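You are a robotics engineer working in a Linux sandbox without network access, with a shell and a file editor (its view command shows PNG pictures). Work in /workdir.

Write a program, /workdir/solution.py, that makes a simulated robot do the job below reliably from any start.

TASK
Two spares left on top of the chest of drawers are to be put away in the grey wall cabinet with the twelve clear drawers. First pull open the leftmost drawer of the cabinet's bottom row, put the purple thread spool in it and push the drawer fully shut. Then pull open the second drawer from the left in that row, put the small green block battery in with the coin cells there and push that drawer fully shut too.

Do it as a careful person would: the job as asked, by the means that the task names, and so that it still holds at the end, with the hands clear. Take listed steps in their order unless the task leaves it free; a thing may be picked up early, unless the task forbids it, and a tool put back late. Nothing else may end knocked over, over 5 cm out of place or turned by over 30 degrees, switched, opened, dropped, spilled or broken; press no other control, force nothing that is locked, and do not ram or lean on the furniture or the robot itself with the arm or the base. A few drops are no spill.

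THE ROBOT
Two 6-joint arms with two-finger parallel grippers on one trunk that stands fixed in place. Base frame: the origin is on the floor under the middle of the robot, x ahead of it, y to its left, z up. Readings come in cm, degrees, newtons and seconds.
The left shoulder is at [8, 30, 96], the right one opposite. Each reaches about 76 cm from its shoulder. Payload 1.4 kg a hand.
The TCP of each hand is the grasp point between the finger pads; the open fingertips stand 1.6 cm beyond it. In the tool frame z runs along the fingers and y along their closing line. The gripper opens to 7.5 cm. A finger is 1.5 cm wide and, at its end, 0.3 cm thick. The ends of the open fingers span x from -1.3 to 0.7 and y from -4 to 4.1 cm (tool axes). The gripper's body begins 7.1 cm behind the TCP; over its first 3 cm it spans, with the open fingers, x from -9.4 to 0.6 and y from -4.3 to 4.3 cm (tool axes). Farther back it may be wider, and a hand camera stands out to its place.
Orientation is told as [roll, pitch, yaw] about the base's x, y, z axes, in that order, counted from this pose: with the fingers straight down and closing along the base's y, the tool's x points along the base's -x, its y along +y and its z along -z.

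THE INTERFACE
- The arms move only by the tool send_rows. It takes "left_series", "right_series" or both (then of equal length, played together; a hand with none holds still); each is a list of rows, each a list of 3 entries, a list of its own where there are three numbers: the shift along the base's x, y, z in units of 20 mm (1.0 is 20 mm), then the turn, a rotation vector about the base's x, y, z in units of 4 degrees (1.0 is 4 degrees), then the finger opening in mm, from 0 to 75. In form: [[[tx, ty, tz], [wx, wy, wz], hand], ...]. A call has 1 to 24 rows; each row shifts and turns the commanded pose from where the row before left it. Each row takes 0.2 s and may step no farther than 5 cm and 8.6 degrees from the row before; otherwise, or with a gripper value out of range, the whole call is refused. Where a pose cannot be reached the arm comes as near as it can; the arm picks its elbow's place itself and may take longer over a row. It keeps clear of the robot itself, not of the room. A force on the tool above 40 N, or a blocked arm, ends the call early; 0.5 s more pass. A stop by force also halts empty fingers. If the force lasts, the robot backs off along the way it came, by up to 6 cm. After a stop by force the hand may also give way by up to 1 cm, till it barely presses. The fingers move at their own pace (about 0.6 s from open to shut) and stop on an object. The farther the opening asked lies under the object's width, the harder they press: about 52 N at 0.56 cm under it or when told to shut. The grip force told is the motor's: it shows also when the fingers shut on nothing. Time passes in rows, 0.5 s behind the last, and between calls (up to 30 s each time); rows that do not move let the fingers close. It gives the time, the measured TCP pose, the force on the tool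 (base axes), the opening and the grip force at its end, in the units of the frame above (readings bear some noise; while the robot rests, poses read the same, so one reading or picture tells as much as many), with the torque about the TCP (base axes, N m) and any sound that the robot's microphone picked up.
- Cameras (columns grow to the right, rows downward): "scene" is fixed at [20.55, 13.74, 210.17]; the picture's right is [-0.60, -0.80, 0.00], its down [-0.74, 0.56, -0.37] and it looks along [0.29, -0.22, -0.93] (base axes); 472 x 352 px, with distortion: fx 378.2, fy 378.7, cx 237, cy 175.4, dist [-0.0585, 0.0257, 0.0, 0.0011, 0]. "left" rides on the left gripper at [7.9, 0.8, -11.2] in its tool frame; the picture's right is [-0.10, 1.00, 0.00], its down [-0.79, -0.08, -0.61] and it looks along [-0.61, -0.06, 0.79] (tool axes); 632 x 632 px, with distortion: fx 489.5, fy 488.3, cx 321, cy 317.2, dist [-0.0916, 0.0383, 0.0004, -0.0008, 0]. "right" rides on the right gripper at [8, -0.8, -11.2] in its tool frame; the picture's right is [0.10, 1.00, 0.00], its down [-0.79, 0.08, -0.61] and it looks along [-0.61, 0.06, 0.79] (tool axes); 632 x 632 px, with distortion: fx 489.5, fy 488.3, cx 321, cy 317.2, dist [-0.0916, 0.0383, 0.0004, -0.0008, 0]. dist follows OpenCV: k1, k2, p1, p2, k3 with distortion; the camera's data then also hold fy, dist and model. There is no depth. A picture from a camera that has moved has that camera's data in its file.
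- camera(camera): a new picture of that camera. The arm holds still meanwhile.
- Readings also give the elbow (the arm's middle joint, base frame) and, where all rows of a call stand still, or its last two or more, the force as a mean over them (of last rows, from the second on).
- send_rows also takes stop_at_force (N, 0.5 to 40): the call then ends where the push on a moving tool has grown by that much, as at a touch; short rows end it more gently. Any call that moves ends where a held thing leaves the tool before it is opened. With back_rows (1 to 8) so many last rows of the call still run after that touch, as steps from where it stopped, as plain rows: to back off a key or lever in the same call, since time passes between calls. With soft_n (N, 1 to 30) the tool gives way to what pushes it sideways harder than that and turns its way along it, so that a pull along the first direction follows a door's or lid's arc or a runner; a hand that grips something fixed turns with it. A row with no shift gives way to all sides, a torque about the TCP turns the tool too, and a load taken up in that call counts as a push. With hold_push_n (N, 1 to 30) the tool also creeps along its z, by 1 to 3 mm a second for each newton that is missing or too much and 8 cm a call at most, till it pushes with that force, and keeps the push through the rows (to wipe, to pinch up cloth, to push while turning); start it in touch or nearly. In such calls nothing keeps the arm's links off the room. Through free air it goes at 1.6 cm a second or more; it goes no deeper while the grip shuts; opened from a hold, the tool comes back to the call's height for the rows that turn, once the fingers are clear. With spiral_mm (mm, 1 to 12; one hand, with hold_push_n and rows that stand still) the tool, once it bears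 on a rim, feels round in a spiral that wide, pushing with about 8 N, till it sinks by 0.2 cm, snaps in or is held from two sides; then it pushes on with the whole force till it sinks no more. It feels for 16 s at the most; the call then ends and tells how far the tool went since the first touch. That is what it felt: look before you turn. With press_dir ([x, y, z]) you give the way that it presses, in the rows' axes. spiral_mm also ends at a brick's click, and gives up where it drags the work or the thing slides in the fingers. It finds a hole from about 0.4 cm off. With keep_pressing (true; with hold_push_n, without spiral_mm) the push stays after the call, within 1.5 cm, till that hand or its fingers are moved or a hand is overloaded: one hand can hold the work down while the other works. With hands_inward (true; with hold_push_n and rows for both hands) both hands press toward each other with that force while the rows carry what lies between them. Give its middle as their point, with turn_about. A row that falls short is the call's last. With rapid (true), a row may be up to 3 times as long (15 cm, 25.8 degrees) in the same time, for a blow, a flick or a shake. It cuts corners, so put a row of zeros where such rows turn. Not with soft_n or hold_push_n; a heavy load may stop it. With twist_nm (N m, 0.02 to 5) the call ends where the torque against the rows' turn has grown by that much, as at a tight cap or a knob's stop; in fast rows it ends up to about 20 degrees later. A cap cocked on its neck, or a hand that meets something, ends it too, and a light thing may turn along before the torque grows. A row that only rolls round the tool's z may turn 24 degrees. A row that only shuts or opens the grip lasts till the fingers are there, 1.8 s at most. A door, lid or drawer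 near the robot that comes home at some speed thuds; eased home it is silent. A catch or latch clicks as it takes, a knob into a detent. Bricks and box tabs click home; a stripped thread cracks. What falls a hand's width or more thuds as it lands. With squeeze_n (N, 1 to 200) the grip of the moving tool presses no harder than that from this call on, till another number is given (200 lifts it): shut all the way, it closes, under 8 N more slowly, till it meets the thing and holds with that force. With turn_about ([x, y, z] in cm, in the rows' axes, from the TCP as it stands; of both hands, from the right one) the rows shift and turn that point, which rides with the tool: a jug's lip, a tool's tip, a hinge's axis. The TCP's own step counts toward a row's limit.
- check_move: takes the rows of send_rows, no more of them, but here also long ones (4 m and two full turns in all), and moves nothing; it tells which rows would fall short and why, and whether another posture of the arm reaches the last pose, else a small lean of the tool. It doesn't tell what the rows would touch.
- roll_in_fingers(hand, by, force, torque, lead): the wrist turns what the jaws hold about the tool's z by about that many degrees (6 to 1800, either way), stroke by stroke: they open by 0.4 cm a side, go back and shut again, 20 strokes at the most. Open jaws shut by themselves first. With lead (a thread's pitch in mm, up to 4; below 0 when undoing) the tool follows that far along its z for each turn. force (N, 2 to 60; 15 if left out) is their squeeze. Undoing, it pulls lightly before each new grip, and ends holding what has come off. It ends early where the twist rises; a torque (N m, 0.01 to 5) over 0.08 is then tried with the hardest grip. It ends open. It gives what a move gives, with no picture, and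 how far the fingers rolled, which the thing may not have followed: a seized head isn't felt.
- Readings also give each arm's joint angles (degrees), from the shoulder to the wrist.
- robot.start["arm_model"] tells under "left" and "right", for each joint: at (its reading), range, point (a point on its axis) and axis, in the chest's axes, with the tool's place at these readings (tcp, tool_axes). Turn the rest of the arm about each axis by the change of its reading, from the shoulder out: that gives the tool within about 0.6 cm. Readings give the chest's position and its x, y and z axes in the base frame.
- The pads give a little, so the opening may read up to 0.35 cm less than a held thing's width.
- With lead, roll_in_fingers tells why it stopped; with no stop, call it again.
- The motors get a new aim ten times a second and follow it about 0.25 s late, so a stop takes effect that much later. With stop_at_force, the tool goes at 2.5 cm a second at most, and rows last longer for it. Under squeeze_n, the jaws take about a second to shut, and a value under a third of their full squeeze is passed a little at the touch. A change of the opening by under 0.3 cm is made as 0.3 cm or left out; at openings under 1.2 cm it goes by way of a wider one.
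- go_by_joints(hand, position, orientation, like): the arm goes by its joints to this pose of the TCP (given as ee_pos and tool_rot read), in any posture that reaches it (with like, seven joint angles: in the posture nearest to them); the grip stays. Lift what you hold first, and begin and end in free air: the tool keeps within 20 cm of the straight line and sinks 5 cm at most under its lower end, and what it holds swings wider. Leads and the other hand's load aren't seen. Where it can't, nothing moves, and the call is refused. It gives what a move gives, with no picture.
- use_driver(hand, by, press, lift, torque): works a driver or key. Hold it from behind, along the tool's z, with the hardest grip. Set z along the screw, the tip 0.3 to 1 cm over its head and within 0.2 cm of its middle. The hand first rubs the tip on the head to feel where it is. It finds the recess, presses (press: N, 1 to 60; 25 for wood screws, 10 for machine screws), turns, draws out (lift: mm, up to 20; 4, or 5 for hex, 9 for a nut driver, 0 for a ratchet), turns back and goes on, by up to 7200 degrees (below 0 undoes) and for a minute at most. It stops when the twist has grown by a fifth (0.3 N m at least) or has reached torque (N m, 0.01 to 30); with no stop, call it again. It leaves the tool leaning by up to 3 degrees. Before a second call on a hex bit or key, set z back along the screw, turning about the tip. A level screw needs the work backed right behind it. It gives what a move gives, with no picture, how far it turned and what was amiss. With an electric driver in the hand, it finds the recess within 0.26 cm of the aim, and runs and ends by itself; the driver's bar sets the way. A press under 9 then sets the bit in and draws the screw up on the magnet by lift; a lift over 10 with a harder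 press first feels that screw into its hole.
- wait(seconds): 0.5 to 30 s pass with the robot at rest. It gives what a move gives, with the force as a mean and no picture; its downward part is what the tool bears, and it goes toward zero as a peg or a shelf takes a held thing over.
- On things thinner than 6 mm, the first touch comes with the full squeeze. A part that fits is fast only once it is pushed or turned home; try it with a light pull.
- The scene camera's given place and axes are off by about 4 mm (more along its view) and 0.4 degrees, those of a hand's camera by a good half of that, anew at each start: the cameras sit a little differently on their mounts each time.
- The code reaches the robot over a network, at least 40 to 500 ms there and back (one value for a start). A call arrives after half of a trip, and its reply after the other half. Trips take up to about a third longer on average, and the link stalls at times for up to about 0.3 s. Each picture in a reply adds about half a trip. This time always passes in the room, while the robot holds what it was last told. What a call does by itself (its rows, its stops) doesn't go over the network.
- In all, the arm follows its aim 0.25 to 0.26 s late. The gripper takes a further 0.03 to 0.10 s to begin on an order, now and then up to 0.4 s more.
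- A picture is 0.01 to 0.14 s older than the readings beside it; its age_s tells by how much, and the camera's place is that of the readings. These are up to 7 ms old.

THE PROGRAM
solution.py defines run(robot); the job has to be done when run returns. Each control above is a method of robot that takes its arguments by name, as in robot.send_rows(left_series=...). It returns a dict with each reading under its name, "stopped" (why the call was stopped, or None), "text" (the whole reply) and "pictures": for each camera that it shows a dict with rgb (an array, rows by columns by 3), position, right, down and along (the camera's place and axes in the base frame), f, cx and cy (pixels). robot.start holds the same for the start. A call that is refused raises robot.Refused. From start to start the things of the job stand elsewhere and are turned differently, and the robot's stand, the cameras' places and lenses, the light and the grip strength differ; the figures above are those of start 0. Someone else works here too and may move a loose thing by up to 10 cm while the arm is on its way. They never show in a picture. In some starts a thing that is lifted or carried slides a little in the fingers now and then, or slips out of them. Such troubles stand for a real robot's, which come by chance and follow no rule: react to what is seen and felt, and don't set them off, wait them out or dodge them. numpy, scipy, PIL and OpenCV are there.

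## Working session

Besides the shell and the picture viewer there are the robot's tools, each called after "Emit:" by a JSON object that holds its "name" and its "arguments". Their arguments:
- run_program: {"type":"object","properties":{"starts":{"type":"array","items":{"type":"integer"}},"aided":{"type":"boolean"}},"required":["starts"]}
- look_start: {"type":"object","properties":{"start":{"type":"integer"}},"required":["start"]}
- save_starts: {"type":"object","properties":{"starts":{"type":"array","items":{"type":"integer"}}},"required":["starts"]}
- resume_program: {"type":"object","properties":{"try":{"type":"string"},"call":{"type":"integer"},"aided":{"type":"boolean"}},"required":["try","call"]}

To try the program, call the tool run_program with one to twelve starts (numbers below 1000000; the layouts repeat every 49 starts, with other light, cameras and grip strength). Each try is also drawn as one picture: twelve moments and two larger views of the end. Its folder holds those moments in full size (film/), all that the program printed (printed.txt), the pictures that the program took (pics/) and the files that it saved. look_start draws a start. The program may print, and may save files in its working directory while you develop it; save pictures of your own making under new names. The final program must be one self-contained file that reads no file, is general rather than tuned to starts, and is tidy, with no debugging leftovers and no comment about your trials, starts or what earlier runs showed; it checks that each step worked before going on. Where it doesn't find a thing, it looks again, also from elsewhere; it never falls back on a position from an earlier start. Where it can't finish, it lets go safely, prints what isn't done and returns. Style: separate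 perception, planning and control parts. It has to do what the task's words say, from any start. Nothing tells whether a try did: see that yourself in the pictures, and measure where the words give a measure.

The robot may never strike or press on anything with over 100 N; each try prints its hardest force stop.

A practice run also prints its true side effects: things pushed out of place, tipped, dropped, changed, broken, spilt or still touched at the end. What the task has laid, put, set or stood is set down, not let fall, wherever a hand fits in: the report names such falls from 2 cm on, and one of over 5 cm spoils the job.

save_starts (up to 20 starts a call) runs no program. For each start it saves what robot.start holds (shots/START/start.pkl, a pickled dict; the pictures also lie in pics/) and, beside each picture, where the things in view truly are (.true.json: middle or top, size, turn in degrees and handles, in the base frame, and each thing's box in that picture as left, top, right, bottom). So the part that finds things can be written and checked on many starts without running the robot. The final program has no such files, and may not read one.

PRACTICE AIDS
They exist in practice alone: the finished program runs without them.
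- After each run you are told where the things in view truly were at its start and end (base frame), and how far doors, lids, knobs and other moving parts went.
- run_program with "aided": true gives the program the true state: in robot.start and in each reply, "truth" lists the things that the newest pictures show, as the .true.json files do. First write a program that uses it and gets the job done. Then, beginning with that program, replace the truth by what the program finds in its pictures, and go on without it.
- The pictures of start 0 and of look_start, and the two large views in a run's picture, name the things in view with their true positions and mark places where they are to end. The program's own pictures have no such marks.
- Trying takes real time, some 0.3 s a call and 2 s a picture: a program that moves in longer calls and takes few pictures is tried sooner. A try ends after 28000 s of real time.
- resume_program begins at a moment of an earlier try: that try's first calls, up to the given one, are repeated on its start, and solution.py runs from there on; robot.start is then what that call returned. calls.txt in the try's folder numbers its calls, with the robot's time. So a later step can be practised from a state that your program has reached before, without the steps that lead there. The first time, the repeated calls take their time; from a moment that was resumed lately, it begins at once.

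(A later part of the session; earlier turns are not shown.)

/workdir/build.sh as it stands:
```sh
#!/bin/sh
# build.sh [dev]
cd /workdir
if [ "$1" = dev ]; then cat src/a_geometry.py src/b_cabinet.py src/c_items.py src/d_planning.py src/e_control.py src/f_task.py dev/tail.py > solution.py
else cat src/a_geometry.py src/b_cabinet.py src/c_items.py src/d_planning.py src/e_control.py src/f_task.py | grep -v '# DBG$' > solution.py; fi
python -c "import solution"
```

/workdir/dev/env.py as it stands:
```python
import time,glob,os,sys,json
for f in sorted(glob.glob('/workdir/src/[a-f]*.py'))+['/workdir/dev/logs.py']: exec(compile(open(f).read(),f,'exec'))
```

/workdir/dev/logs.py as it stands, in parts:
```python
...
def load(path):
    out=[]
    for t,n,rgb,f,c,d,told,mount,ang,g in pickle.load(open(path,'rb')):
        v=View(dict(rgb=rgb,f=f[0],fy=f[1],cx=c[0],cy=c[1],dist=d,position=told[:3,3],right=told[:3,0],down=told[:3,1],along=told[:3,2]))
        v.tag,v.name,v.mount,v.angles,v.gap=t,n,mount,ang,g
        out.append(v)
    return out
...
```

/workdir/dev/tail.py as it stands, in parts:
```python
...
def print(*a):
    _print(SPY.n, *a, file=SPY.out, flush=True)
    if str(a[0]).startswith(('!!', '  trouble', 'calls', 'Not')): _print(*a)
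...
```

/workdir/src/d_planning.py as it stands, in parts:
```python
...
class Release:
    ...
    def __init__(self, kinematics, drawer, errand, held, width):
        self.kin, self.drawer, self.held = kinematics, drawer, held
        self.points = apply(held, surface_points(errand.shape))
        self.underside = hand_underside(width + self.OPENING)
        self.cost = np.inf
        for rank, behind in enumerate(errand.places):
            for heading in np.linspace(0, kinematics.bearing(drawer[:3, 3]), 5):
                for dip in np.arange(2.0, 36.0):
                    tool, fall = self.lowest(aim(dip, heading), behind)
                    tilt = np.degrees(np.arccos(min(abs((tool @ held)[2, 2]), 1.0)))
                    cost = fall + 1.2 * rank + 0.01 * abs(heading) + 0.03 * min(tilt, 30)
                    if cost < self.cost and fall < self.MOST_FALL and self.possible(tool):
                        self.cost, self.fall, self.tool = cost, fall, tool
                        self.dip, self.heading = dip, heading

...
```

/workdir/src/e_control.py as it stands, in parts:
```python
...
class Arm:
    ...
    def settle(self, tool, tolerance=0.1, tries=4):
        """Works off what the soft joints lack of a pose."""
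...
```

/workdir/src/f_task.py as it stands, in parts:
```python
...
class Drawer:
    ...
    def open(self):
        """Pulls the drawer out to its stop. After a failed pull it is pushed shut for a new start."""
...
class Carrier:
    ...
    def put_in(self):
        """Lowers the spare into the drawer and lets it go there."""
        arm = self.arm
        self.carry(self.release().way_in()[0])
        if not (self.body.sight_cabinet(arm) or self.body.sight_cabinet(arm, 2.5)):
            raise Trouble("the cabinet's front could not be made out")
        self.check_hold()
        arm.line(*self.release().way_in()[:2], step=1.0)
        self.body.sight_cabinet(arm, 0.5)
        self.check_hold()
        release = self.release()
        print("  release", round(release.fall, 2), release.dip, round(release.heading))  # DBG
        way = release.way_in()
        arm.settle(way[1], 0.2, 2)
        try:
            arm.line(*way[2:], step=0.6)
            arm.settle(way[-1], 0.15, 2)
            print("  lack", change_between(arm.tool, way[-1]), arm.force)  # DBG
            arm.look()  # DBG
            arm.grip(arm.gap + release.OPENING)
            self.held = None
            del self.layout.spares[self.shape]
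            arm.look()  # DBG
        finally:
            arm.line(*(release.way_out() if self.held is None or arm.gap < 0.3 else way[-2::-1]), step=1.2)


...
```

```bash
cd /workdir; cp -r src old/src_v7; cat src/e_control.py; cat dev/tail.py; cat dev/sm.py
```

```text
# ======================================================================================
# Control: one arm
# ======================================================================================

class Failure(Exception):
    """A step that cannot be done."""


class Trouble(Failure):
    """A step that did not work, and may be tried again."""


class Arm:
    """Moves one arm. The motors' readings ("told") differ from the true pose of the tool by
    an offset in each joint and a small rest; both are learnt from pictures of the cabinet."""

    DEAD_BAND = np.array([0.3, 0.42, 0.48, 0.5, 0.38, 0.38])
    BENDING = np.array([0.0, -0.5, 1.0, -0.5, 0.0, 0.0])

    def __init__(self, robot, name, calibration):
        self.robot, self.name, self.calibration = robot, name, calibration
        start = robot.start
        chest = pose(start["chest position"], np.array(start["chest axes"]).T)
        self.kin = Kinematics(start["arm_model"][name], chest)
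        self.rest, self.mount_error = np.eye(4), np.eye(4)
        self.note(start)
        self.goal, self.aim, self.bias = self.angles, self.angles, np.zeros(6)
        self.opening, self.clicked = 7.5, False

    def note(self, reply):
        read = lambda key: np.array(reply[self.name + "_" + key], float)
        axes = Rotation.from_euler("xyz", read("tool_rot"), degrees=True).as_matrix() @ FINGERS_DOWN
        self.told = pose(read("ee_pos"), axes)
        self.gap = float(read("finger_gap"))
        self.force = read("ft_force")  # DBG
        exact = self.kin.solve(self.told, 0.3, -5)
        self.angles = read("joint angles")[Kinematics.MOVING] if exact is None else exact

    @property
    def offsets(self):
        return self.calibration.offsets(self.name)

    @property
    def tool(self):
        """The best estimate of the tool's true pose."""
        return self.kin.forward(self.posture)[0] @ self.rest

    @property
    def posture(self):
        return self.angles + self.offsets

    def angles_for(self, tool):
        """The readings at which the tool truly has this pose. At the end of the arm's reach
        the fingers are raised as little as it takes."""
        across = turn([0, 0, self.kin.bearing(tool[:3, 3])]) @ [0, -1, 0]
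        for rise in np.arange(0, 12, 0.5):
            raised = pose(tool[:3, 3], turn(rise * across) @ tool[:3, :3])
            angles = self.kin.solve(raised @ inverse(self.rest), 0.2, -3)
            if angles is not None:
                return angles - self.offsets
        raise Trouble(f"a pose is out of the {self.name} arm's reach")

    def play(self, aims, hold=0):
        """Leads the motors' aim through joint angles, one a row, then holds it for some rows."""
        aims = [self.aim] + [np.clip(aim, self.kin.range[:, 0] + 1, self.kin.range[:, 1] - 1) for aim in aims]
        poses = [self.kin.forward(aim)[0] for aim in aims]
        changes = [change_between(a, b) for a, b in zip(poses, poses[1:])] + [np.zeros(6)] * hold
        rows = [[(each[3:] / 2).tolist(), (each[:3] / 4).tolist(), 10 * self.opening] for each in changes]
        for first in range(0, len(rows), 24):
            self.send(rows[first:first + 24])
            self.aim = aims[min(first + 24, len(aims) - 1)]

    def send(self, rows):
        try:
            reply = self.robot.send_rows(**{self.name + "_series": rows})
        except self.robot.Refused as refusal:
            self.goal = self.angles
            raise Trouble(f"a move of the {self.name} arm was refused ({refusal})") from None
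        self.note(reply)
        self.clicked = self.clicked or "click" in str(reply.get("heard"))
        if reply["stopped"]:
            self.goal = self.aim = self.angles
            raise Trouble(f"the {self.name} arm was stopped ({reply['stopped']})")

    def swing(self, corners, step=3.0):
        """Goes by the joints through readings, `step` cm a row, easing in and out. The aim
        runs ahead of each moving joint by as much as its friction holds it back."""
        corners = [self.goal] + list(corners)
        fine = np.vstack([np.linspace(a, b, int(2 + np.abs(b - a).max()), endpoint=False)
                          for a, b in zip(corners, corners[1:])] + [corners[-1]])
        poses = [self.kin.forward(q)[0] for q in fine]
        cost = [max(d / step, a / min(7.0, 4 * step)) for d, a in map(apart, poses, poses[1:])]
        along = np.concatenate([[0], np.cumsum(cost)])
        speeds = np.ones(int(np.ceil(along[-1])) + 2)
        speeds[[0, -1]] = 0.5
        marks = np.cumsum(speeds) / speeds.sum() * along[-1]
        lead, aims = self.aim - self.goal, []
        for angles in np.column_stack([np.interp(marks, along, joint) for joint in fine.T]):
            pull = np.clip((angles - self.goal) / self.DEAD_BAND * 2, -1, 1)
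            lead = lead + np.abs(pull) * (self.bias + np.sign(pull) * self.DEAD_BAND - lead)
            aims.append(angles + lead)
            self.goal = angles
        self.play(aims)

    def line(self, *tools, step=1.5):
        """Takes the tool on straight lines through poses."""
        path = [T for a, b in zip((self.tool,) + tools, tools) for T in line_of_poses(a, b, 1.0, 4.0)]
        self.swing([self.angles_for(T) for T in path], step)

    def learn_bias(self):
        """After a move through free air: what the joints lack beyond their friction."""
        self.bias = self.bias + 0.4 * np.clip(self.goal - self.angles, -1.5, 1.5)

    def present_bias(self):
        """The bias in this posture. When the arm is nearly straight, a millimetre of reach is
        some degrees of its bend, so the elbow's trail beyond its friction counts as bias too."""
        trail = self.aim - self.angles - self.bias
        excess = trail - np.clip(trail, -self.DEAD_BAND, self.DEAD_BAND)
        return self.bias + self.BENDING * excess[2] * ramp(self.angles[2], 55, 40)

    def settle(self, tool, tolerance=0.1, tries=4):
        """Works off what the soft joints lack of a pose."""
        self.goal, bias = self.angles_for(tool), self.present_bias()
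        for _ in range(tries):
            distance, angle = apart(self.tool, tool)
            if distance < tolerance and angle < 0.8:
                break
            lack = self.goal - self.angles
            way = np.sign(lack)
            lead = way * np.maximum(way * (self.aim - self.angles), way * bias + 0.8 * self.DEAD_BAND)
            aim = np.where(np.abs(lack) > 0.08, self.goal + np.clip(lead, bias - 3, bias + 3), self.aim)
            self.play(np.linspace(self.aim, aim, 4)[1:])

    def rise(self):
        """Up from the low start pose. A wrist that may be under the cabinet tilts out from there first."""
        place = self.tool[:3, 3]
        at = lambda ahead, up, dip: pose(place + [ahead, 0, up], aim(dip))
        first = 0.2 if place[0] > 44 else 2.5
        self.line(at(1.25, first, 76), at(1.7, first + 0.6, 69), step=0.7)
        self.line(at(1, 8, 60), at(-3, 15, 52), step=1.8)
        self.learn_bias()

    def grip(self, opening, rows=4):
        self.opening = opening
        self.play([], rows)

    def placed(self, view):
        """Gives a picture of this hand the best estimate of its camera's pose."""
        view.mount = inverse(self.mount_error) @ view.told_mount
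        view.tool = self.kin.forward(view.angles + self.offsets)[0] @ self.rest
        view.pose = view.tool @ view.mount
        view.free = gripper_mask(view, view.tool, view.gap)
        return view

    def look(self, picture=None):
        view = View(picture or self.robot.camera(camera=self.name)["pictures"][self.name])
        view.told_mount, view.angles, view.gap = inverse(self.told) @ view.told, self.angles, self.gap
        return self.placed(view)


# ======================================================================================
# Control: both arms in the room
# ======================================================================================

class Body:
    """The two arms. One works at a time, and the other is parked meanwhile."""

    def __init__(self, robot):
        self.robot = robot
        self.calibration = Calibration()
        self.layout = Layout(self.calibration)
        self.arms = [Arm(robot, name, self.calibration) for name in ("left", "right")]
        self.busy = None

    def nearest_first(self, place):
        return sorted(self.arms, key=lambda arm: abs(place[1] - arm.kin.foot[1]))

    def room(self, arm, without=None, load=None):
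        other = self.arms[arm is self.arms[0]]
        solids = self.layout.furniture(without) + self.layout.loose_things(without)
        return FreeRoom(arm.kin, other.kin, solids, max(arm.gap, arm.opening), load)

    def travel(self, arm, tool, step=3.0, without=None, load=None):
        """Takes an arm to a pose by a free way."""
        if self.busy is not arm:
            self.park()
        self.busy, arm.rest = arm, np.eye(4)
        corners = self.room(arm, without, load).route(arm.posture, arm.angles_for(tool) + arm.offsets)
        if corners is None:
            raise Trouble(f"the {arm.name} arm has no free way")
        arm.swing([corner - arm.offsets for corner in corners], step)
        arm.learn_bias()

    def park(self):
        """Takes the arm that has been at work out of the way."""
        if self.busy is not None:
            self.travel(self.busy, parked_tool(self.busy.kin))
            self.busy = None

    def sight_cabinet(self, arm, slack=1.0):
        """Corrects the arm's idea of where it is from a picture of the cabinet's front."""
        view = arm.look()
        fit = CabinetFit(view, inverse(self.layout.cabinet) @ view.pose, 1.5 * slack, 0.7 * slack, 1 + slack)
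        if fit.sound():
            self.calibration.update(arm.name, arm.kin, view, fit)
            seen = self.layout.cabinet @ fit.camera @ inverse(view.mount)
            arm.rest = inverse(arm.kin.forward(arm.posture)[0]) @ seen
        return fit.sound()


def persist(step, tries=3):
    """Runs a step, and again if it meets with trouble."""
    for _ in range(tries - 1):
        try:
            return step()
        except Trouble:
            pass
    return step()


# ---- development logging ----
import pickle, time, sys
np.set_printoptions(precision=2, suppress=True, linewidth=220)
LOG = dict(views=[], moves=[], truth=[], peeks=[])
_look, _play, _run, _gained = Arm.look, Arm.play, run, has_arrived
def _caller():
    f = sys._getframe(2); names = []
    while f and len(names) < 4: names.append(f.f_code.co_name); f = f.f_back
    return '<'.join(names)
def _pack(v): return {k: (cv2.imencode('.png', x)[1] if k == 'rgb' else x) for k, x in v.__dict__.items() if k not in ('soft', 'log_grey', 'free')}
def look(self, picture=None):
    v = _look(self, picture); v.tag, v.name = _caller(), self.name
    v.cabinet = self.calibration.cabinet; v.offsets = self.offsets.copy(); v.call = SPY.n
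    LOG['views'].append(v); v.move = len(LOG['moves']); return v
def play(self, aims, hold=0):
    before = self.angles; stop = None
    try: _play(self, aims, hold)
    except Trouble as t: stop = str(t); raise
    finally: LOG['moves'].append(dict(name=self.name, tag=_caller(), aims=np.array(aims), before=before, angles=self.angles, force=self.force, gap=self.gap, stop=stop, tool=self.tool, call=SPY.n))
def has_arrived(before, after):
    r = _gained(before, after)
    low, high = ndimage.minimum_filter(before, (1, 7, 7)), ndimage.maximum_filter(before, (1, 7, 7))
    n = np.sum(np.maximum(after - high, low - after).max(axis=0) > 0.035)
    print('  arrived' if n > 180 else '!! arrived', n)
    return r
Arm.look, Arm.play = look, play
class Spy:
    def __init__(s, r): s.r = r; s.start = r.start; s.Refused = r.Refused; s.truth = {}; s.n = 0; s.t = 0; s.see(r.start); s.out = open('detail.txt', 'w')
    def see(s, reply):
        for t in reply.get('truth') or []: s.truth[t['name']] = t
    def __getattr__(s, k):
        def call(**a):
            reply = getattr(s.r, k)(**a); s.n += 1; s.see(reply); s.t = reply.get('t', s.t); s.text = reply['text']
            if k == 'camera' and a['camera'] != 'scene': LOG['truth'].append((s.n, len(LOG['views']), reply.get('truth')))
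            extra = [l for l in reply['text'].split('\n') if not l.startswith(('left_', 'right_', 'chest', 't:', 'left joints', 'right joints', 'stops so far', 'heard: click'))]
            if k == 'send_rows' and extra: print('!! call', s.n, extra)
            return reply
        return call
_print = print
def print(*a):
    _print(SPY.n, *a, file=SPY.out, flush=True)
    if str(a[0]).startswith(('!!', '  trouble', 'calls', 'Not')): _print(*a)
def run(robot):
    global SPY
    SPY = Spy(robot); LOG['start'] = {k: v for k, v in robot.start.items()}
    t0 = time.process_time()
    try: _run(SPY)
    finally:
        print('calls', SPY.n, 'robot time', SPY.t, 'cpu', round(time.process_time() - t0, 1))
        LOG['views'] = [_pack(v) for v in LOG['views']]
        pickle.dump(LOG, open('log.pkl', 'wb'))
# summary of runs: python dev/sm.py 014
exec(open('/workdir/dev/env.py').read())
import re
for pat in sys.argv[1:]:
  for d in sorted(glob.glob(f'/workdir/runs/{pat}*')):
    if not os.path.exists(d+'/log.pkl'): continue
    L=pickle.load(open(d+'/log.pkl','rb')); txt=open(d+'/detail.txt').read(); V=L['views']
    falls=[]
    for n,vi,tr in L['truth']:
        if tr and vi<len(V) and V[vi]['tag'].startswith('put_in') and not V[vi-1]['tag'].startswith('put_in'):
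            falls+=[f"{t['foot_top_z'][0]-114.2:.1f}/t{t.get('tilt',0)}" for t in tr if t['name'] in('thread spool','block battery') and 'foot_top_z' in t and t['centre'][0]<V[vi]['cabinet'][0,3]]
    g=re.findall(r'grasp (\w)\w+ (\d+) (-?\d+) (\w)',txt); fo=[float(x) for x in re.findall(r'follow ([\d.]+)',txt)]; ho=[float(x) for x in re.findall(r'hold [\d.]+ ([\d.]+)',txt)]
    print(os.path.basename(d),[''.join((a,b,'@',c,'' if e=='T' else 'L')) for a,b,c,e in g],'pred',re.findall(r'release ([\d.]+)',txt),'true',falls,'follow',min(fo,default=0),'hold',min(ho,default=0),'arr',re.findall(r'arrived (\d+)',txt),'shut',re.findall(r'shut (\S+ \w)',txt),'F',round(max(np.linalg.norm(m['force']) for m in L['moves'])))
```

```bash
cd /workdir; python dev/sm.py 024; python dev/sm.py 023; cat dev/t13.py; ls runs | tail -20
```

```text
024_start1471 ['l25@-11', 'r44@52'] pred ['4.2', '2.31'] true ['4.4/t19', '-28.2/t0', '1.7/t29'] follow 0.83 hold 0.89 arr ['363', '364'] shut ['0.21 T', '0.04 T'] F 14
024_start1475 ['l25@-19', 'r44@49'] pred ['3.5', '4.21'] true ['4.0/t16', '-28.2/t0', '4.7/t38'] follow 0.71 hold 0.78 arr ['324', '560'] shut ['0.39 T', '0.33 T'] F 14
024_start1477 ['l25@-21', 'r36@0'] pred ['3.98', '2.36'] true ['3.5/t19', '-28.2/t0', '1.7/t22'] follow 0.73 hold 0.86 arr ['281', '383'] shut ['0.19 T', '0.17 T'] F 17
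024_start1478 ['l30@-5', 'l25@-43'] pred ['3.03', '3.98'] true ['2.9/t19', '-28.2/t0', '4.1/t22'] follow 0.76 hold 0.87 arr ['442', '404'] shut ['0.16 T', '0.13 T'] F 14
024_start1481 ['l30@-25', 'l36@-73'] pred ['3.04', '3.9'] true ['2.7/t15', '-28.2/t0', '3.7/t28'] follow 0.57 hold 0.64 arr ['314', '313'] shut ['0.07 T', '0.18 T'] F 14
024_start1487 ['l25@-25', 'r36@-2'] pred ['3.96', '2.44'] true ['3.7/t17', '-28.2/t0', '2.1/t23'] follow 0.8 hold 0.8 arr ['316', '390'] shut ['0.26 T', '0.02 T'] F 14
023_start494 ['r44@56', 'r54@7'] pred ['2.99', '0.21'] true ['3.0/t29', '-28.2/t0', '0.5/t26'] follow 0.8 hold 0.79 arr ['295', '231'] shut ['-0.04 T', '0.04 T'] F 13
023_start983 ['l25@-9', 'l30@-17', 'r44@18'] pred ['4.16', '2.02'] true ['3.7/t27', '-28.2/t0', '1.7/t29'] follow 0.0 hold 0.82 arr ['356', '371'] shut ['0.2 T', '0.0 T'] F 14
023_start992 ['l44@3', 'l25@-37'] pred ['2.8', '4.12'] true ['1.9/t28', '-28.2/t0', '4.0/t19'] follow 0.85 hold 0.82 arr ['472', '232'] shut ['0.23 T', '0.03 T'] F 14
023_start993 ['r36@36', 'r44@-22'] pred ['3.8', '2.41'] true ['3.8/t29', '-28.2/t0', '2.4/t24'] follow 0.76 hold 0.82 arr ['299', '387'] shut ['0.07 T', '0.07 T'] F 15
023_start996 ['l30@-8', 'r30@-6'] pred ['3.19', '3.2'] true ['2.9/t18', '-28.2/t0', '3.2/t24'] follow 0.75 hold 0.87 arr ['324', '534'] shut ['0.16 T', '0.01 T'] F 15
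023_start999 ['l44@-11', 'l25@-8'] pred ['2.47', '3.75'] true ['1.7/t25', '-28.2/t0', '2.9/t18'] follow 0.82 hold 0.87 arr ['490', '601'] shut ['0.07 T', '0.22 T'] F 15
exec(open('/workdir/dev/env.py').read())
L=pickle.load(open('/workdir/runs/022_start999/log.pkl','rb')); st=L['start']
chest=pose(st["chest position"], np.array(st["chest axes"]).T)
kins={n:Kinematics(st['arm_model'][n],chest) for n in('left','right')}
Release.MOST_FALL=9
for sp,col,places,w in ((Spool(),0,(2.2,10),2.8),(Battery(),1,(9.5,11.0,11.3),2.6)):
 for gd in (25,36):
  T=pose([45,0,86+sp.half[2]],turn([0,0,90])); g=Grasp(sp,T,gd,0); held=inverse(g.tool(T))@T; print(sp.name,gd,places)
  for x in (59,64):
   for y in (-3.4,1.6,6.5,11.6):
    dr=pose([x+.8-12.5,y-9.7*col,113.27]); row=[]
    for behind in places:
        rs=[Release(kins[n],dr,Errand(sp,'',0,(behind,)),held,w) for n in kins]
        row.append(' '.join(f"{r.fall:.1f}@{r.dip:2.0f}/{r.heading:3.0f}" if r.cost<np.inf else '----------' for r in rs))
    print(f'{x} {y:5}',' | '.join(row))
021_start500
021_start501
022_start983
022_start992
022_start993
022_start995
022_start996
022_start999
023_start494
023_start983
023_start992
023_start993
023_start996
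023_start999
024_start1471
024_start1475
024_start1477
024_start1478
024_start1481
024_start1487
```

```bash
cd /workdir; timeout 550 python dev/t13.py; for s in 1471 1475; do grep -E "release|lack|hold" runs/024_start$s/detail.txt; done
```

```text
thread spool 25 (2.2, 10)
59  -3.4 3.9@17/-10 3.7@22/  0 | 3.7@10/-10 3.0@15/  0
59   1.6 3.8@20/  0 3.8@16/  0 | 3.2@13/  0 3.5@ 9/  0
59   6.5 3.6@25/  0 4.1@13/ 10 | 2.8@18/  0 4.0@ 9/ 21
59  11.6 3.1@30/  0 4.2@11/ 23 | 2.4@23/  0 4.2@ 4/ 34
64  -3.4 4.1@11/ -9 3.8@16/  0 | 4.3@ 2/ -9 3.7@ 7/  0
64   1.6 3.9@14/  0 4.0@13/  9 | 3.8@ 8/ -8 4.1@ 4/  9
64   6.5 3.8@20/  0 4.1@11/ 19 | 3.3@11/  0 4.3@ 2/ 29
64  11.6 3.6@24/  0 4.3@ 4/ 21 | 3.0@15/  0 ----------
thread spool 36 (2.2, 10)
59  -3.4 3.9@17/-10 3.6@25/  8 | 3.7@11/-10 2.8@16/  0
59   1.6 3.6@23/ -9 3.8@16/  0 | 3.0@14/  0 3.4@10/  0
59   6.5 3.4@25/  0 4.0@14/ 10 | 2.5@19/  0 3.9@10/ 21
59  11.6 3.3@30/  0 4.1@11/ 23 | 2.1@24/  0 4.3@ 4/ 23
64  -3.4 4.0@12/ -9 3.7@19/  7 | 4.2@ 6/-18 3.5@ 9/  0
64   1.6 3.8@17/ -8 4.0@14/  9 | 3.7@ 7/  0 4.1@ 5/  9
64   6.5 3.7@19/  0 4.1@11/ 19 | 3.2@12/  0 4.4@ 2/ 19
64  11.6 3.5@24/  0 4.3@ 5/ 21 | 2.7@17/  0 ----------
block battery 25 (9.5, 11.0, 11.3)
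59  -3.4 4.3@ 3/-35 2.0@25/  0 | ---------- ---------- | ---------- ----------
59   1.6 3.9@ 8/-21 2.3@21/  0 | 4.1@ 7/-32 ---------- | 4.1@ 6/-32 ----------
59   6.5 3.6@11/-10 2.8@15/  0 | 3.8@11/-29 3.9@10/ 33 | 4.1@ 7/-29 4.2@ 5/ 33
59  11.6 2.9@14/  0 3.4@ 9/  0 | 4.0@ 9/-34 4.0@ 8/ 38 | 4.2@ 5/-34 4.3@ 3/ 38
64  -3.4 ---------- 2.6@17/  0 | ---------- ---------- | ---------- ----------
64   1.6 ---------- 3.0@13/  0 | ---------- ---------- | ---------- ----------
64   6.5 4.1@ 5/-18 3.5@ 8/  0 | 4.2@ 4/-36 3.9@ 9/ 30 | 4.3@ 3/-36 4.1@ 6/ 30
64  11.6 3.7@ 7/  0 4.0@ 7/ 17 | 4.0@ 8/-31 4.2@ 5/ 35 | 4.1@ 6/-31 4.2@ 4/ 35
block battery 36 (9.5, 11.0, 11.3)
59  -3.4 4.5@ 3/-23 1.7@26/  0 | 4.6@ 2/-35 2.0@23/  0 | 4.6@ 2/-35 2.3@20/  0
59   1.6 4.0@ 9/-21 2.1@22/  0 | 4.3@ 4/-11 2.3@20/  0 | 4.2@ 8/-32 2.4@19/  0
59   6.5 3.6@12/-10 2.6@17/  0 | 3.8@10/-10 2.8@15/  0 | 3.9@ 6/  0 3.0@14/  0
59  11.6 2.8@15/  0 3.4@10/  0 | 3.1@13/  0 3.7@ 8/  0 | 3.1@13/  0 3.7@ 8/  0
64  -3.4 ---------- 2.4@19/  0 | ---------- 2.7@16/  0 | ---------- 2.7@16/  0
64   1.6 4.5@ 3/-30 2.8@15/  0 | ---------- 3.2@12/  0 | ---------- 3.2@12/  0
64   6.5 4.2@ 5/ -9 3.5@ 9/  0 | 4.4@ 5/-27 3.8@ 7/  0 | 4.4@ 5/-27 3.8@ 9/  8
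64  11.6 3.7@ 8/  0 4.1@ 8/ 17 | 3.9@ 8/ -8 4.3@ 4/  9 | 4.0@ 5/  0 4.3@ 6/ 35
63   hold 2.68 0.89 [ 1.81 -0.04  1.78] [ 0.05  0.07  0.2  -0.24 -0.04  0.28]
68   hold 2.68 0.9 [1.85 0.   1.73] [-0.07  0.07 -0.    0.05  0.04 -0.05]
71   hold 2.68 0.89 [ 1.6  -0.01  1.7 ] [ 0.25  0.11  0.02 -0.25 -0.01 -0.03]
71   release 4.2 6.0 0
76   lack [ 0.34  0.36 -0.02  0.23 -0.25 -0.51] [-2.2  1.6 -2.6]
118   hold 1.67 0.92 [ 1.83 -0.01  2.11] [ 0.26 -0.03 -0.07 -0.   -0.01 -0.03]
122   hold 1.67 0.93 [1.86 0.02 2.11] [-0.23  0.15  0.03  0.03  0.03  0.01]
125   hold 1.66 0.91 [1.81 0.03 2.07] [ 0.17  0.07  0.08 -0.04  0.01 -0.04]
125   release 2.31 14.0 0
128   lack [ 0.1  -0.76 -0.02 -0.06 -0.06  0.47] [-0.3 -0.7 -1.5]
55   hold 2.66 0.9 [2.   0.04 1.61] [ 0.02  0.08  0.02 -0.15  0.04  0.18]
59   hold 2.66 0.9 [2.02 0.01 1.58] [-0.25  0.08 -0.02  0.02 -0.02 -0.02]
62   hold 2.66 0.92 [2.02 0.02 1.58] [ 0.04  0.07  0.    0.    0.   -0.  ]
62   release 3.5 9.0 0
65   lack [ 0.34  0.63 -0.35  0.05 -0.26 -0.66] [-6.   4.  -5.1]
114   hold 2.81 0.85 [ 1.67 -0.04  2.15] [ 1.06  0.08  0.98  0.06 -0.04 -0.04]
118   hold 2.81 0.79 [1.65 0.03 2.24] [-0.12 -0.15  0.17 -0.02  0.08  0.1 ]
121   hold 2.81 0.78 [1.63 0.05 2.19] [-0.01 -0.12  0.2  -0.02  0.02 -0.05]
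121   release 4.21 6.0 0
126   lack [-0.65  0.37 -0.57  0.26 -0.13 -0.65] [8.  5.  6.1]
```

```bash
cd /workdir; cat > dev/t14.py <<'E'
exec(open('/workdir/dev/env.py').read())
for d in sys.argv[1:]:
    L=pickle.load(open(f'/workdir/runs/{d}/log.pkl','rb')); print(d)
    for m in L['moves']:
        if 'put_in' in m['tag'] and 'travel' not in m['tag']:
            a=m['aims']
            print(m['call'],m['tag'][:22].ljust(22),len(a),'aim-ang',(a[-1]-m['angles']).round(2) if len(a) else '', 'ang',m['angles'].round(1),'tool',m['tool'][:3,3].round(2),'F',m['force'])
E
python dev/t14.py 024_start1475 024_start1471
```

```text
024_start1475
60 swing<line<put_in<stow 12 aim-ang [-0.04  1.59 -2.65  1.27 -0.29 -0.47] ang [ 34.5  29.6  30.3  41.1 123.6   4.8] tool [ 54.94   6.37 128.41] F [-3.7  2.  -4.4]
63 swing<line<put_in<stow 17 aim-ang [-0.17 -0.73  1.64 -1.54 -0.35 -0.45] ang [ 29.7  38.8  30.6  32.2 118.8   4.3] tool [ 62.04   6.03 122.44] F [-6.2  2.3 -5.1]
64 settle<put_in<stow<car 3 aim-ang [-0.1  -0.4  -0.73 -0.04 -0.1  -0.34] ang [ 29.6  37.3  34.5  30.3 118.3   4.2] tool [ 62.07   6.08 121.79] F [ 9.2 -5.9  6. ]
65 settle<put_in<stow<car 3 aim-ang [-0.04 -0.52  0.82 -0.63  0.35 -0.39] ang [ 29.5  38.1  30.6  32.3 118.7   4.2] tool [ 61.83   6.44 123.1 ] F [-6.   4.  -5.1]
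67 grip<put_in<stow<carri 0 aim-ang  ang [ 29.5  37.8  31.3  32.1 118.9   4.1] tool [ 61.83   6.45 122.91] F [ 3.2 -1.8  1.8]
69 swing<line<put_in<stow 16 aim-ang [ 0.27 -0.48  0.11 -0.18  0.48  0.33] ang [ 43.1   4.   74.4  25.4 131.6   7.6] tool [ 46.27   6.14 124.49] F [ 3.2 -2.3  2.8]
119 swing<line<put_in<stow 13 aim-ang [-0.01  1.25 -1.95  0.35  0.01 -0.43] ang [ 36.1  29.2  29.6  42.4 118.    6.8] tool [ 54.05  -4.16 128.01] F [-5.9 -3.3 -8. ]
122 settle<put_in<stow<car 3 aim-ang [ 0.21 -0.15 -0.99 -0.9   0.5  -0.51] ang [ 39.7  28.4  36.1  34.7 128.9   6.4] tool [ 54.13  -3.35 127.26] F [8.3 6.2 7.9]
123 settle<put_in<stow<car 3 aim-ang [ 0.01 -0.31 -0.5  -1.04  0.42 -0.42] ang [ 39.5  28.1  35.7  34.  129.    6.3] tool [ 54.14  -3.72 128.1 ] F [-1.7 -1.7 -3.9]
124 swing<line<put_in<stow 17 aim-ang [-0.21  0.45 -0.1  -1.36 -0.11 -0.5 ] ang [ 34.   37.9  33.3  26.3 123.3   5.7] tool [ 61.17  -3.64 122.97] F [1.  2.  1.8]
125 settle<put_in<stow<car 3 aim-ang [-0.03  0.37 -1.65 -0.04  0.33 -0.19] ang [ 33.7  38.   35.7  24.4 123.5   5.1] tool [ 61.73  -3.72 121.8 ] F [2.5 1.3 1.3]
126 settle<put_in<stow<car 3 aim-ang [ 0.32 -0.18 -0.52 -0.61  0.34  0.14] ang [ 34.   37.8  32.7  26.4 122.9   5.7] tool [ 61.05  -3.6  123.45] F [8.  5.  6.1]
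128 grip<put_in<stow<carri 0 aim-ang  ang [ 34.1  37.7  33.5  25.7 123.1   5.6] tool [ 61.14  -3.5  123.16] F [5.2 2.5 3.7]
130 swing<line<put_in<stow 16 aim-ang [ 0.31 -0.11 -0.27 -0.05  0.47  0.18] ang [ 47.9   6.   75.   17.9 137.2   8.4] tool [ 46.03  -3.47 124.61] F [ 0.7 -0.7 -0.4]
024_start1471
69 swing<line<put_in<stow 13 aim-ang [-0.15 -0.39 -0.35 -0.01  0.02 -0.43] ang [ 37.   32.3  25.   40.6 116.4   7.8] tool [ 53.71   1.95 127.6 ] F [-4.7  2.3 -5.5]
72 settle<put_in<stow<car 3 aim-ang [ 0.02 -0.34  0.52 -0.76  0.07  0.26] ang [ 40.5  33.1  26.4  36.9 128.    8.2] tool [ 53.45   1.54 127.56] F [ 3.  -2.8  3.8]
73 settle<put_in<stow<car 3 aim-ang [-0.16 -1.91  2.81 -1.8  -0.4  -0.2 ] ang [ 40.2  34.   24.2  37.4 127.9   8.1] tool [ 53.63   1.73 127.96] F [ 2.7 -2.6  4. ]
74 swing<line<put_in<stow 17 aim-ang [-0.27 -0.81  2.26 -1.52 -0.35 -0.23] ang [ 34.9  40.3  27.1  26.9 122.5   7.1] tool [ 60.11   1.76 123.4 ] F [-7.4  5.3 -6.1]
75 settle<put_in<stow<car 3 aim-ang [-0.24 -1.29  0.3  -0.51 -0.35  0.03] ang [ 34.9  39.1  31.8  24.7 122.5   6.8] tool [ 60.35   1.65 121.96] F [ 6.  -4.3  4.6]
76 settle<put_in<stow<car 3 aim-ang [-0.17 -0.36 -0.44 -0.12 -0.24  0.34] ang [ 34.8  38.2  30.6  25.5 122.4   7.2] tool [ 59.84   2.05 123.51] F [-2.2  1.6 -2.6]
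78 grip<put_in<stow<carri 0 aim-ang  ang [ 34.8  38.3  30.4  25.7 122.5   7.3] tool [ 59.83   2.05 123.53] F [-0.6  0.9 -2.1]
80 swing<line<put_in<stow 16 aim-ang [ 0.17 -0.91  0.41  0.16  0.17  0.52] ang [ 49.3   7.6  71.9  17.4 136.8  10.1] tool [ 45.     1.67 124.59] F [ 2.9 -3.6  3.3]
123 swing<line<put_in<stow 11 aim-ang [-0.26  0.34 -0.51 -0.1  -0.28 -0.19] ang [ 35.8  22.9  37.4  37.9 125.3   4.1] tool [ 52.64  -8.03 128.73] F [-8.2 -4.4 -9.8]
126 swing<line<put_in<stow 20 aim-ang [-0.08  0.72 -0.64 -0.35 -0.01 -0.08] ang [ 29.5  33.6  36.5  31.7 118.6   4.8] tool [ 60.44  -8.23 121.52] F [0.4 0.8 0.7]
127 settle<put_in<stow<car 3 aim-ang [-0.11  0.11 -0.24 -0.23 -0.01  0.3 ] ang [ 29.5  34.7  34.9  32.6 118.6   4.9] tool [ 60.6   -8.1  121.33] F [0.5 0.3 1.1]
128 settle<put_in<stow<car 3 aim-ang [-0.02 -0.84  0.64 -1.28  0.11  0.08] ang [ 29.4  34.5  34.9  32.9 118.5   5.1] tool [ 60.55  -8.18 121.36] F [-0.3 -0.7 -1.5]
130 grip<put_in<stow<carri 0 aim-ang  ang [ 29.4  34.4  35.4  32.1 118.5   5.3] tool [ 60.62  -8.09 121.36] F [-1.1  0.2 -1.9]
132 swing<line<put_in<stow 17 aim-ang [ 0.37 -0.33 -0.25  0.79  0.54  0.8 ] ang [ 43.9   2.6  70.   32.  132.5   9.7] tool [ 44.46  -8.   124.88] F [2.8 3.3 3.7]
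```

```bash
cd /workdir; cat > dev/t15.py <<'E'
exec(open('/workdir/dev/env.py').read())
import re
for pat in sys.argv[1:]:
  for d in sorted(glob.glob(f'/workdir/runs/{pat}*')):
    if not os.path.exists(d+'/log.pkl'): continue
    L=pickle.load(open(d+'/log.pkl','rb')); txt=open(d+'/detail.txt').read()
    M={m['call']:m for m in L['moves']}
    for n,l in re.findall(r'(\d+)   lack \[([^\]]*)\]',txt):
        n=int(n); l=np.array(l.split(),float); tgt=M[n]['tool'][:3,3]+l[3:]
        k=n
        while M[k]['tag'].startswith('settle'): k-=1
        row=[(M[j]['tool'][:3,3]-tgt) for j in range(k,n+1)]+[M[n+2]['tool'][:3,3]-tgt]
        print(os.path.basename(d)[:13].ljust(13),M[n]['name'][0],'elb',round(M[n]['angles'][2]),' | '.join(' '.join(f'{x:5.2f}' for x in r) for r in row))
E
python dev/t15.py 022 023 024
```

```text
022_start983  l elb 31  0.00  0.09 -0.24 |  0.02 -0.02 -0.02 |  0.19 -0.14 -0.33
022_start983  r elb 32  0.44  0.08 -0.28 | -0.01  0.10 -0.26 |  0.10  0.14 -0.21 | -0.00  0.34  0.37
022_start992  l elb 35  0.10 -0.01 -0.09 | -0.01  0.12  0.08
022_start992  l elb 31 -0.08 -0.11 -0.14 |  0.22 -0.09 -0.17 | -0.05 -0.23 -0.01 |  0.07 -0.26 -0.26
022_start993  r elb 32 -0.05 -0.06  0.25 |  0.14  0.04  0.06 |  0.25  0.13 -0.28 |  0.25  0.20 -0.26
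022_start993  r elb 36  0.21 -0.06 -0.15 | -0.00  0.08 -0.25 |  0.13  0.05 -0.18 |  0.15  0.25 -0.07
022_start995  l elb 29  0.05  0.10 -0.04 |  0.01  0.03 -0.05
022_start995  l elb 32  0.03  0.07  0.03 | -0.13  0.25  0.17
022_start996  l elb 33 -0.09  0.21  0.11 |  0.03 -0.14 -0.10 |  0.26  0.06 -0.20 |  0.49  0.06 -0.24
022_start996  r elb 33 -0.06 -0.12  0.11 | -0.12  0.01 -0.01 | -0.09  0.02  0.05
022_start999  l elb 33 -0.09  0.09  0.00 | -0.06  0.04  0.07
022_start999  l elb 30 -0.04  0.01 -0.03 | -0.09  0.03  0.26
023_start494  r elb 29 -0.09 -0.19  0.04 | -0.09  0.00  0.04 | -0.06  0.15 -0.32
023_start494  r elb 37 -0.14  0.03 -0.08 |  0.04  0.07 -0.10 |  0.15  0.08 -0.13
023_start983  l elb 32 -0.03  0.18  0.33 |  0.22  0.05 -0.06 |  0.04 -0.03 -0.34 | -0.07 -0.14 -0.09
023_start983  r elb 37  0.19  0.09 -0.32 |  0.13  0.22 -0.25 | -0.13 -0.17 -0.31 | -0.16 -0.13 -0.27
023_start992  l elb 31 -0.15  0.10 -0.02 |  0.40 -0.22 -0.61 |  0.06 -0.17 -0.56 | -0.02 -0.19 -0.47
023_start992  l elb 35 -0.01  0.16 -0.22 | -0.09 -0.01 -0.21 |  0.19 -0.02 -0.21 |  0.08 -0.15 -0.11
023_start993  r elb 31 -0.05 -0.12 -0.31 | -0.13  0.03 -0.33 |  0.07  0.17  0.19 |  0.10  0.11  0.21
023_start993  r elb 35 -0.07 -0.09 -0.06 | -0.20 -0.08  0.07
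023_start996  l elb 33 -0.07 -0.02 -0.05 |  0.01 -0.08 -0.16
023_start996  r elb 35 -0.13 -0.17 -0.26 |  0.32  0.07 -0.22 |  0.15  0.26 -0.05 |  0.18  0.12 -0.05
023_start999  l elb 30 -0.14 -0.06  0.09 |  0.47 -0.17 -0.49 |  0.08 -0.02 -0.52 |  0.08 -0.02 -0.36
023_start999  l elb 32  0.00  0.11 -0.49 |  0.21  0.03 -0.28 |  0.20 -0.37 -0.61 |  0.24 -0.25 -0.38
024_start1471 l elb 31  0.03 -0.03  0.39 |  0.27 -0.15 -1.04 | -0.23  0.25  0.51 | -0.24  0.25  0.53
024_start1471 r elb 35 -0.05  0.01 -0.31 |  0.11  0.14 -0.50 |  0.06  0.06 -0.47 |  0.14  0.15 -0.47
024_start1475 l elb 31  0.16 -0.16 -0.00 |  0.20 -0.10 -0.65 | -0.05  0.26  0.66 | -0.05  0.27  0.47
024_start1475 r elb 33 -0.13  0.09  0.17 |  0.42  0.00 -0.99 | -0.26  0.13  0.65 | -0.16  0.23  0.36
024_start1477 l elb 32  0.03  0.19  0.22 |  0.14 -0.21 -0.14 |  0.04 -0.14 -0.12 |  0.11 -0.18 -0.09
024_start1477 r elb 31  0.04 -0.05 -0.29 |  0.22  0.06 -0.33 |  0.11  0.20 -0.56 |  0.11  0.16 -0.49
024_start1478 l elb 33 -0.20 -0.03 -0.33 |  0.01  0.11 -0.37 |  0.04 -0.09  0.21 |  0.25 -0.21 -0.00
024_start1478 l elb 31 -0.07  0.04 -0.16 |  0.16 -0.01 -0.06 |  0.07  0.04  0.17 |  0.07  0.06  0.16
024_start1481 l elb 32 -0.01  0.12 -0.24 |  0.01 -0.16 -0.35 |  0.14  0.14 -0.12 |  0.12 -0.03 -0.08
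024_start1481 l elb 27 -0.06  0.02 -0.14 |  0.18  0.13  0.19 |  0.30 -0.33 -0.25 |  0.23 -0.51 -0.24
024_start1487 l elb 31 -0.07  0.25  0.39 |  0.16 -0.25 -0.03 |  0.21  0.08 -0.15 |  0.06  0.12  0.12
024_start1487 r elb 35  0.17 -0.21 -0.28 |  0.27  0.22 -0.63 | -0.04  0.00 -0.21 | -0.12  0.16  0.11
```

```bash
cd /workdir; python - <<'E'
import re
p='src/e_control.py'; s=open(p).read()
s=s.replace("if distance < tolerance and angle < 0.8:","if distance < tolerance and angle < max(0.8, 4 * tolerance):")
open(p,'w').write(s)
p='src/f_task.py'; s=open(p).read()
s=s.replace("arm.settle(way[-1], 0.15, 2)","arm.settle(way[-1], 0.55, 2)")
open(p,'w').write(s)
p='src/d_planning.py'; s=open(p).read()
s=s.replace("""                    cost = fall + 1.2 * rank + 0.01 * abs(heading) + 0.03 * min(tilt, 30)
""","""                    cost = (fall + 2 * max(fall - 3.8, 0) + 1.2 * rank
                            + 0.01 * abs(heading) + 0.03 * min(tilt, 30))
""")
open(p,'w').write(s)
E
./build.sh dev; cat dev/t12.py; (timeout 500 python dev/t12.py 1 14 L > /tmp/l1.txt 2>&1 &) ; (timeout 500 python dev/t12.py 2 14 L > /tmp/l2.txt 2>&1 &);  timeout 500 python dev/t12.py 3 16 S; sleep 20; cat /tmp/l1.txt /tmp/l2.txt; nproc
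```

```text
# offline: lying spares anywhere -> can the plan deliver?
exec(open('/workdir/dev/env.py').read())
class R: pass
rng=np.random.default_rng(int(sys.argv[1])); res=Counter(); tm=[]
for it in range(int(sys.argv[2])):
    s=int(rng.integers(40)); r=R(); r.start=pickle.load(open(f'/workdir/shots/{s}/start.pkl','rb'))
    tr=json.load(open(glob.glob(f'/workdir/shots/{s}/pics/*scene*true.json')[0])); tr={t['name']:t for t in (tr if isinstance(tr,list) else tr.get('things',tr))}
    if 'used battery box' not in tr: continue
    d=tr['bottom left parts cabinet drawer']['centre']; b=Body(r); b.calibration.begin([d[0]-7.5,d[1]+4.85,113.27]); lay=b.layout
    lay.bystanders[BatteryBox]=pose([*tr['used battery box']['centre'][:2],86],turn([0,0,-84])); lay.bystanders[SprayBottle]=pose(lay.on_top(-4,5.55))
    e=ERRANDS[int(rng.integers(2))]; sh=e.shape; lay.travel[e.column]=TRAVEL; dr=Drawer(b,e.column)
    p=lay.on_top(rng.uniform(-27,-8),rng.uniform(-16,17))
    if min(t.distance(p+UP) for t in lay.loose_things())<2.5: continue
    T=resting(sh,pose(p,lying(rng.uniform(0,180),90*rng.integers(2)) if sys.argv[3]=='L' else turn([0,0,rng.uniform(0,180)]))); hist=[]
    for k in range(4):
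        lay.spares[sh]=T; picks={a:Pick(b.room(a,sh),e,T,dr.frame,[],8+4*k) for a in dr.arms}; a=min(picks,key=lambda a:picks[a].cost); pk=picks[a]
        if pk.grasp is None: hist.append('none'); break
        hist.append(a.name[0]+str(pk.grasp.dip))
        if pk.direct: hist.append('ok'); break
        t0=time.time(); pl=resting_place(lay,b.room(a,sh),b.room(dr.arm,sh),pk.grasp,T); tm.append(time.time()-t0)
        if pl is None: hist.append('noroom'); break
        T=pl[0]
    res[(sh.name[:6],hist[-1] if hist[-1][0] in 'no' else 'loop',len(hist)-1)]+=1
    if hist[-1]!='ok': print(s,sh.name[:6],d[:2],apply(inverse(lay.cabinet),p)[:2].round(),round(heading_of(T[:3,2])),hist)
print(sorted(res.items()),np.round(max(tm,default=0),1))
[(('block ', 'ok', 1), 7), (('thread', 'ok', 1), 9)] 0
18 block  [72.3, 11.6] [ -9. -11.] 171 ['none']
26 block  [72.3, 1.6] [-10.  -0.] 49 ['none']
[(('block ', 'none', 0), 2), (('block ', 'ok', 1), 1), (('block ', 'ok', 2), 3), (('thread', 'ok', 1), 1), (('thread', 'ok', 2), 6)] 1.2
[(('block ', 'ok', 1), 2), (('block ', 'ok', 2), 5), (('thread', 'ok', 1), 4), (('thread', 'ok', 2), 1)] 1.8
2
```

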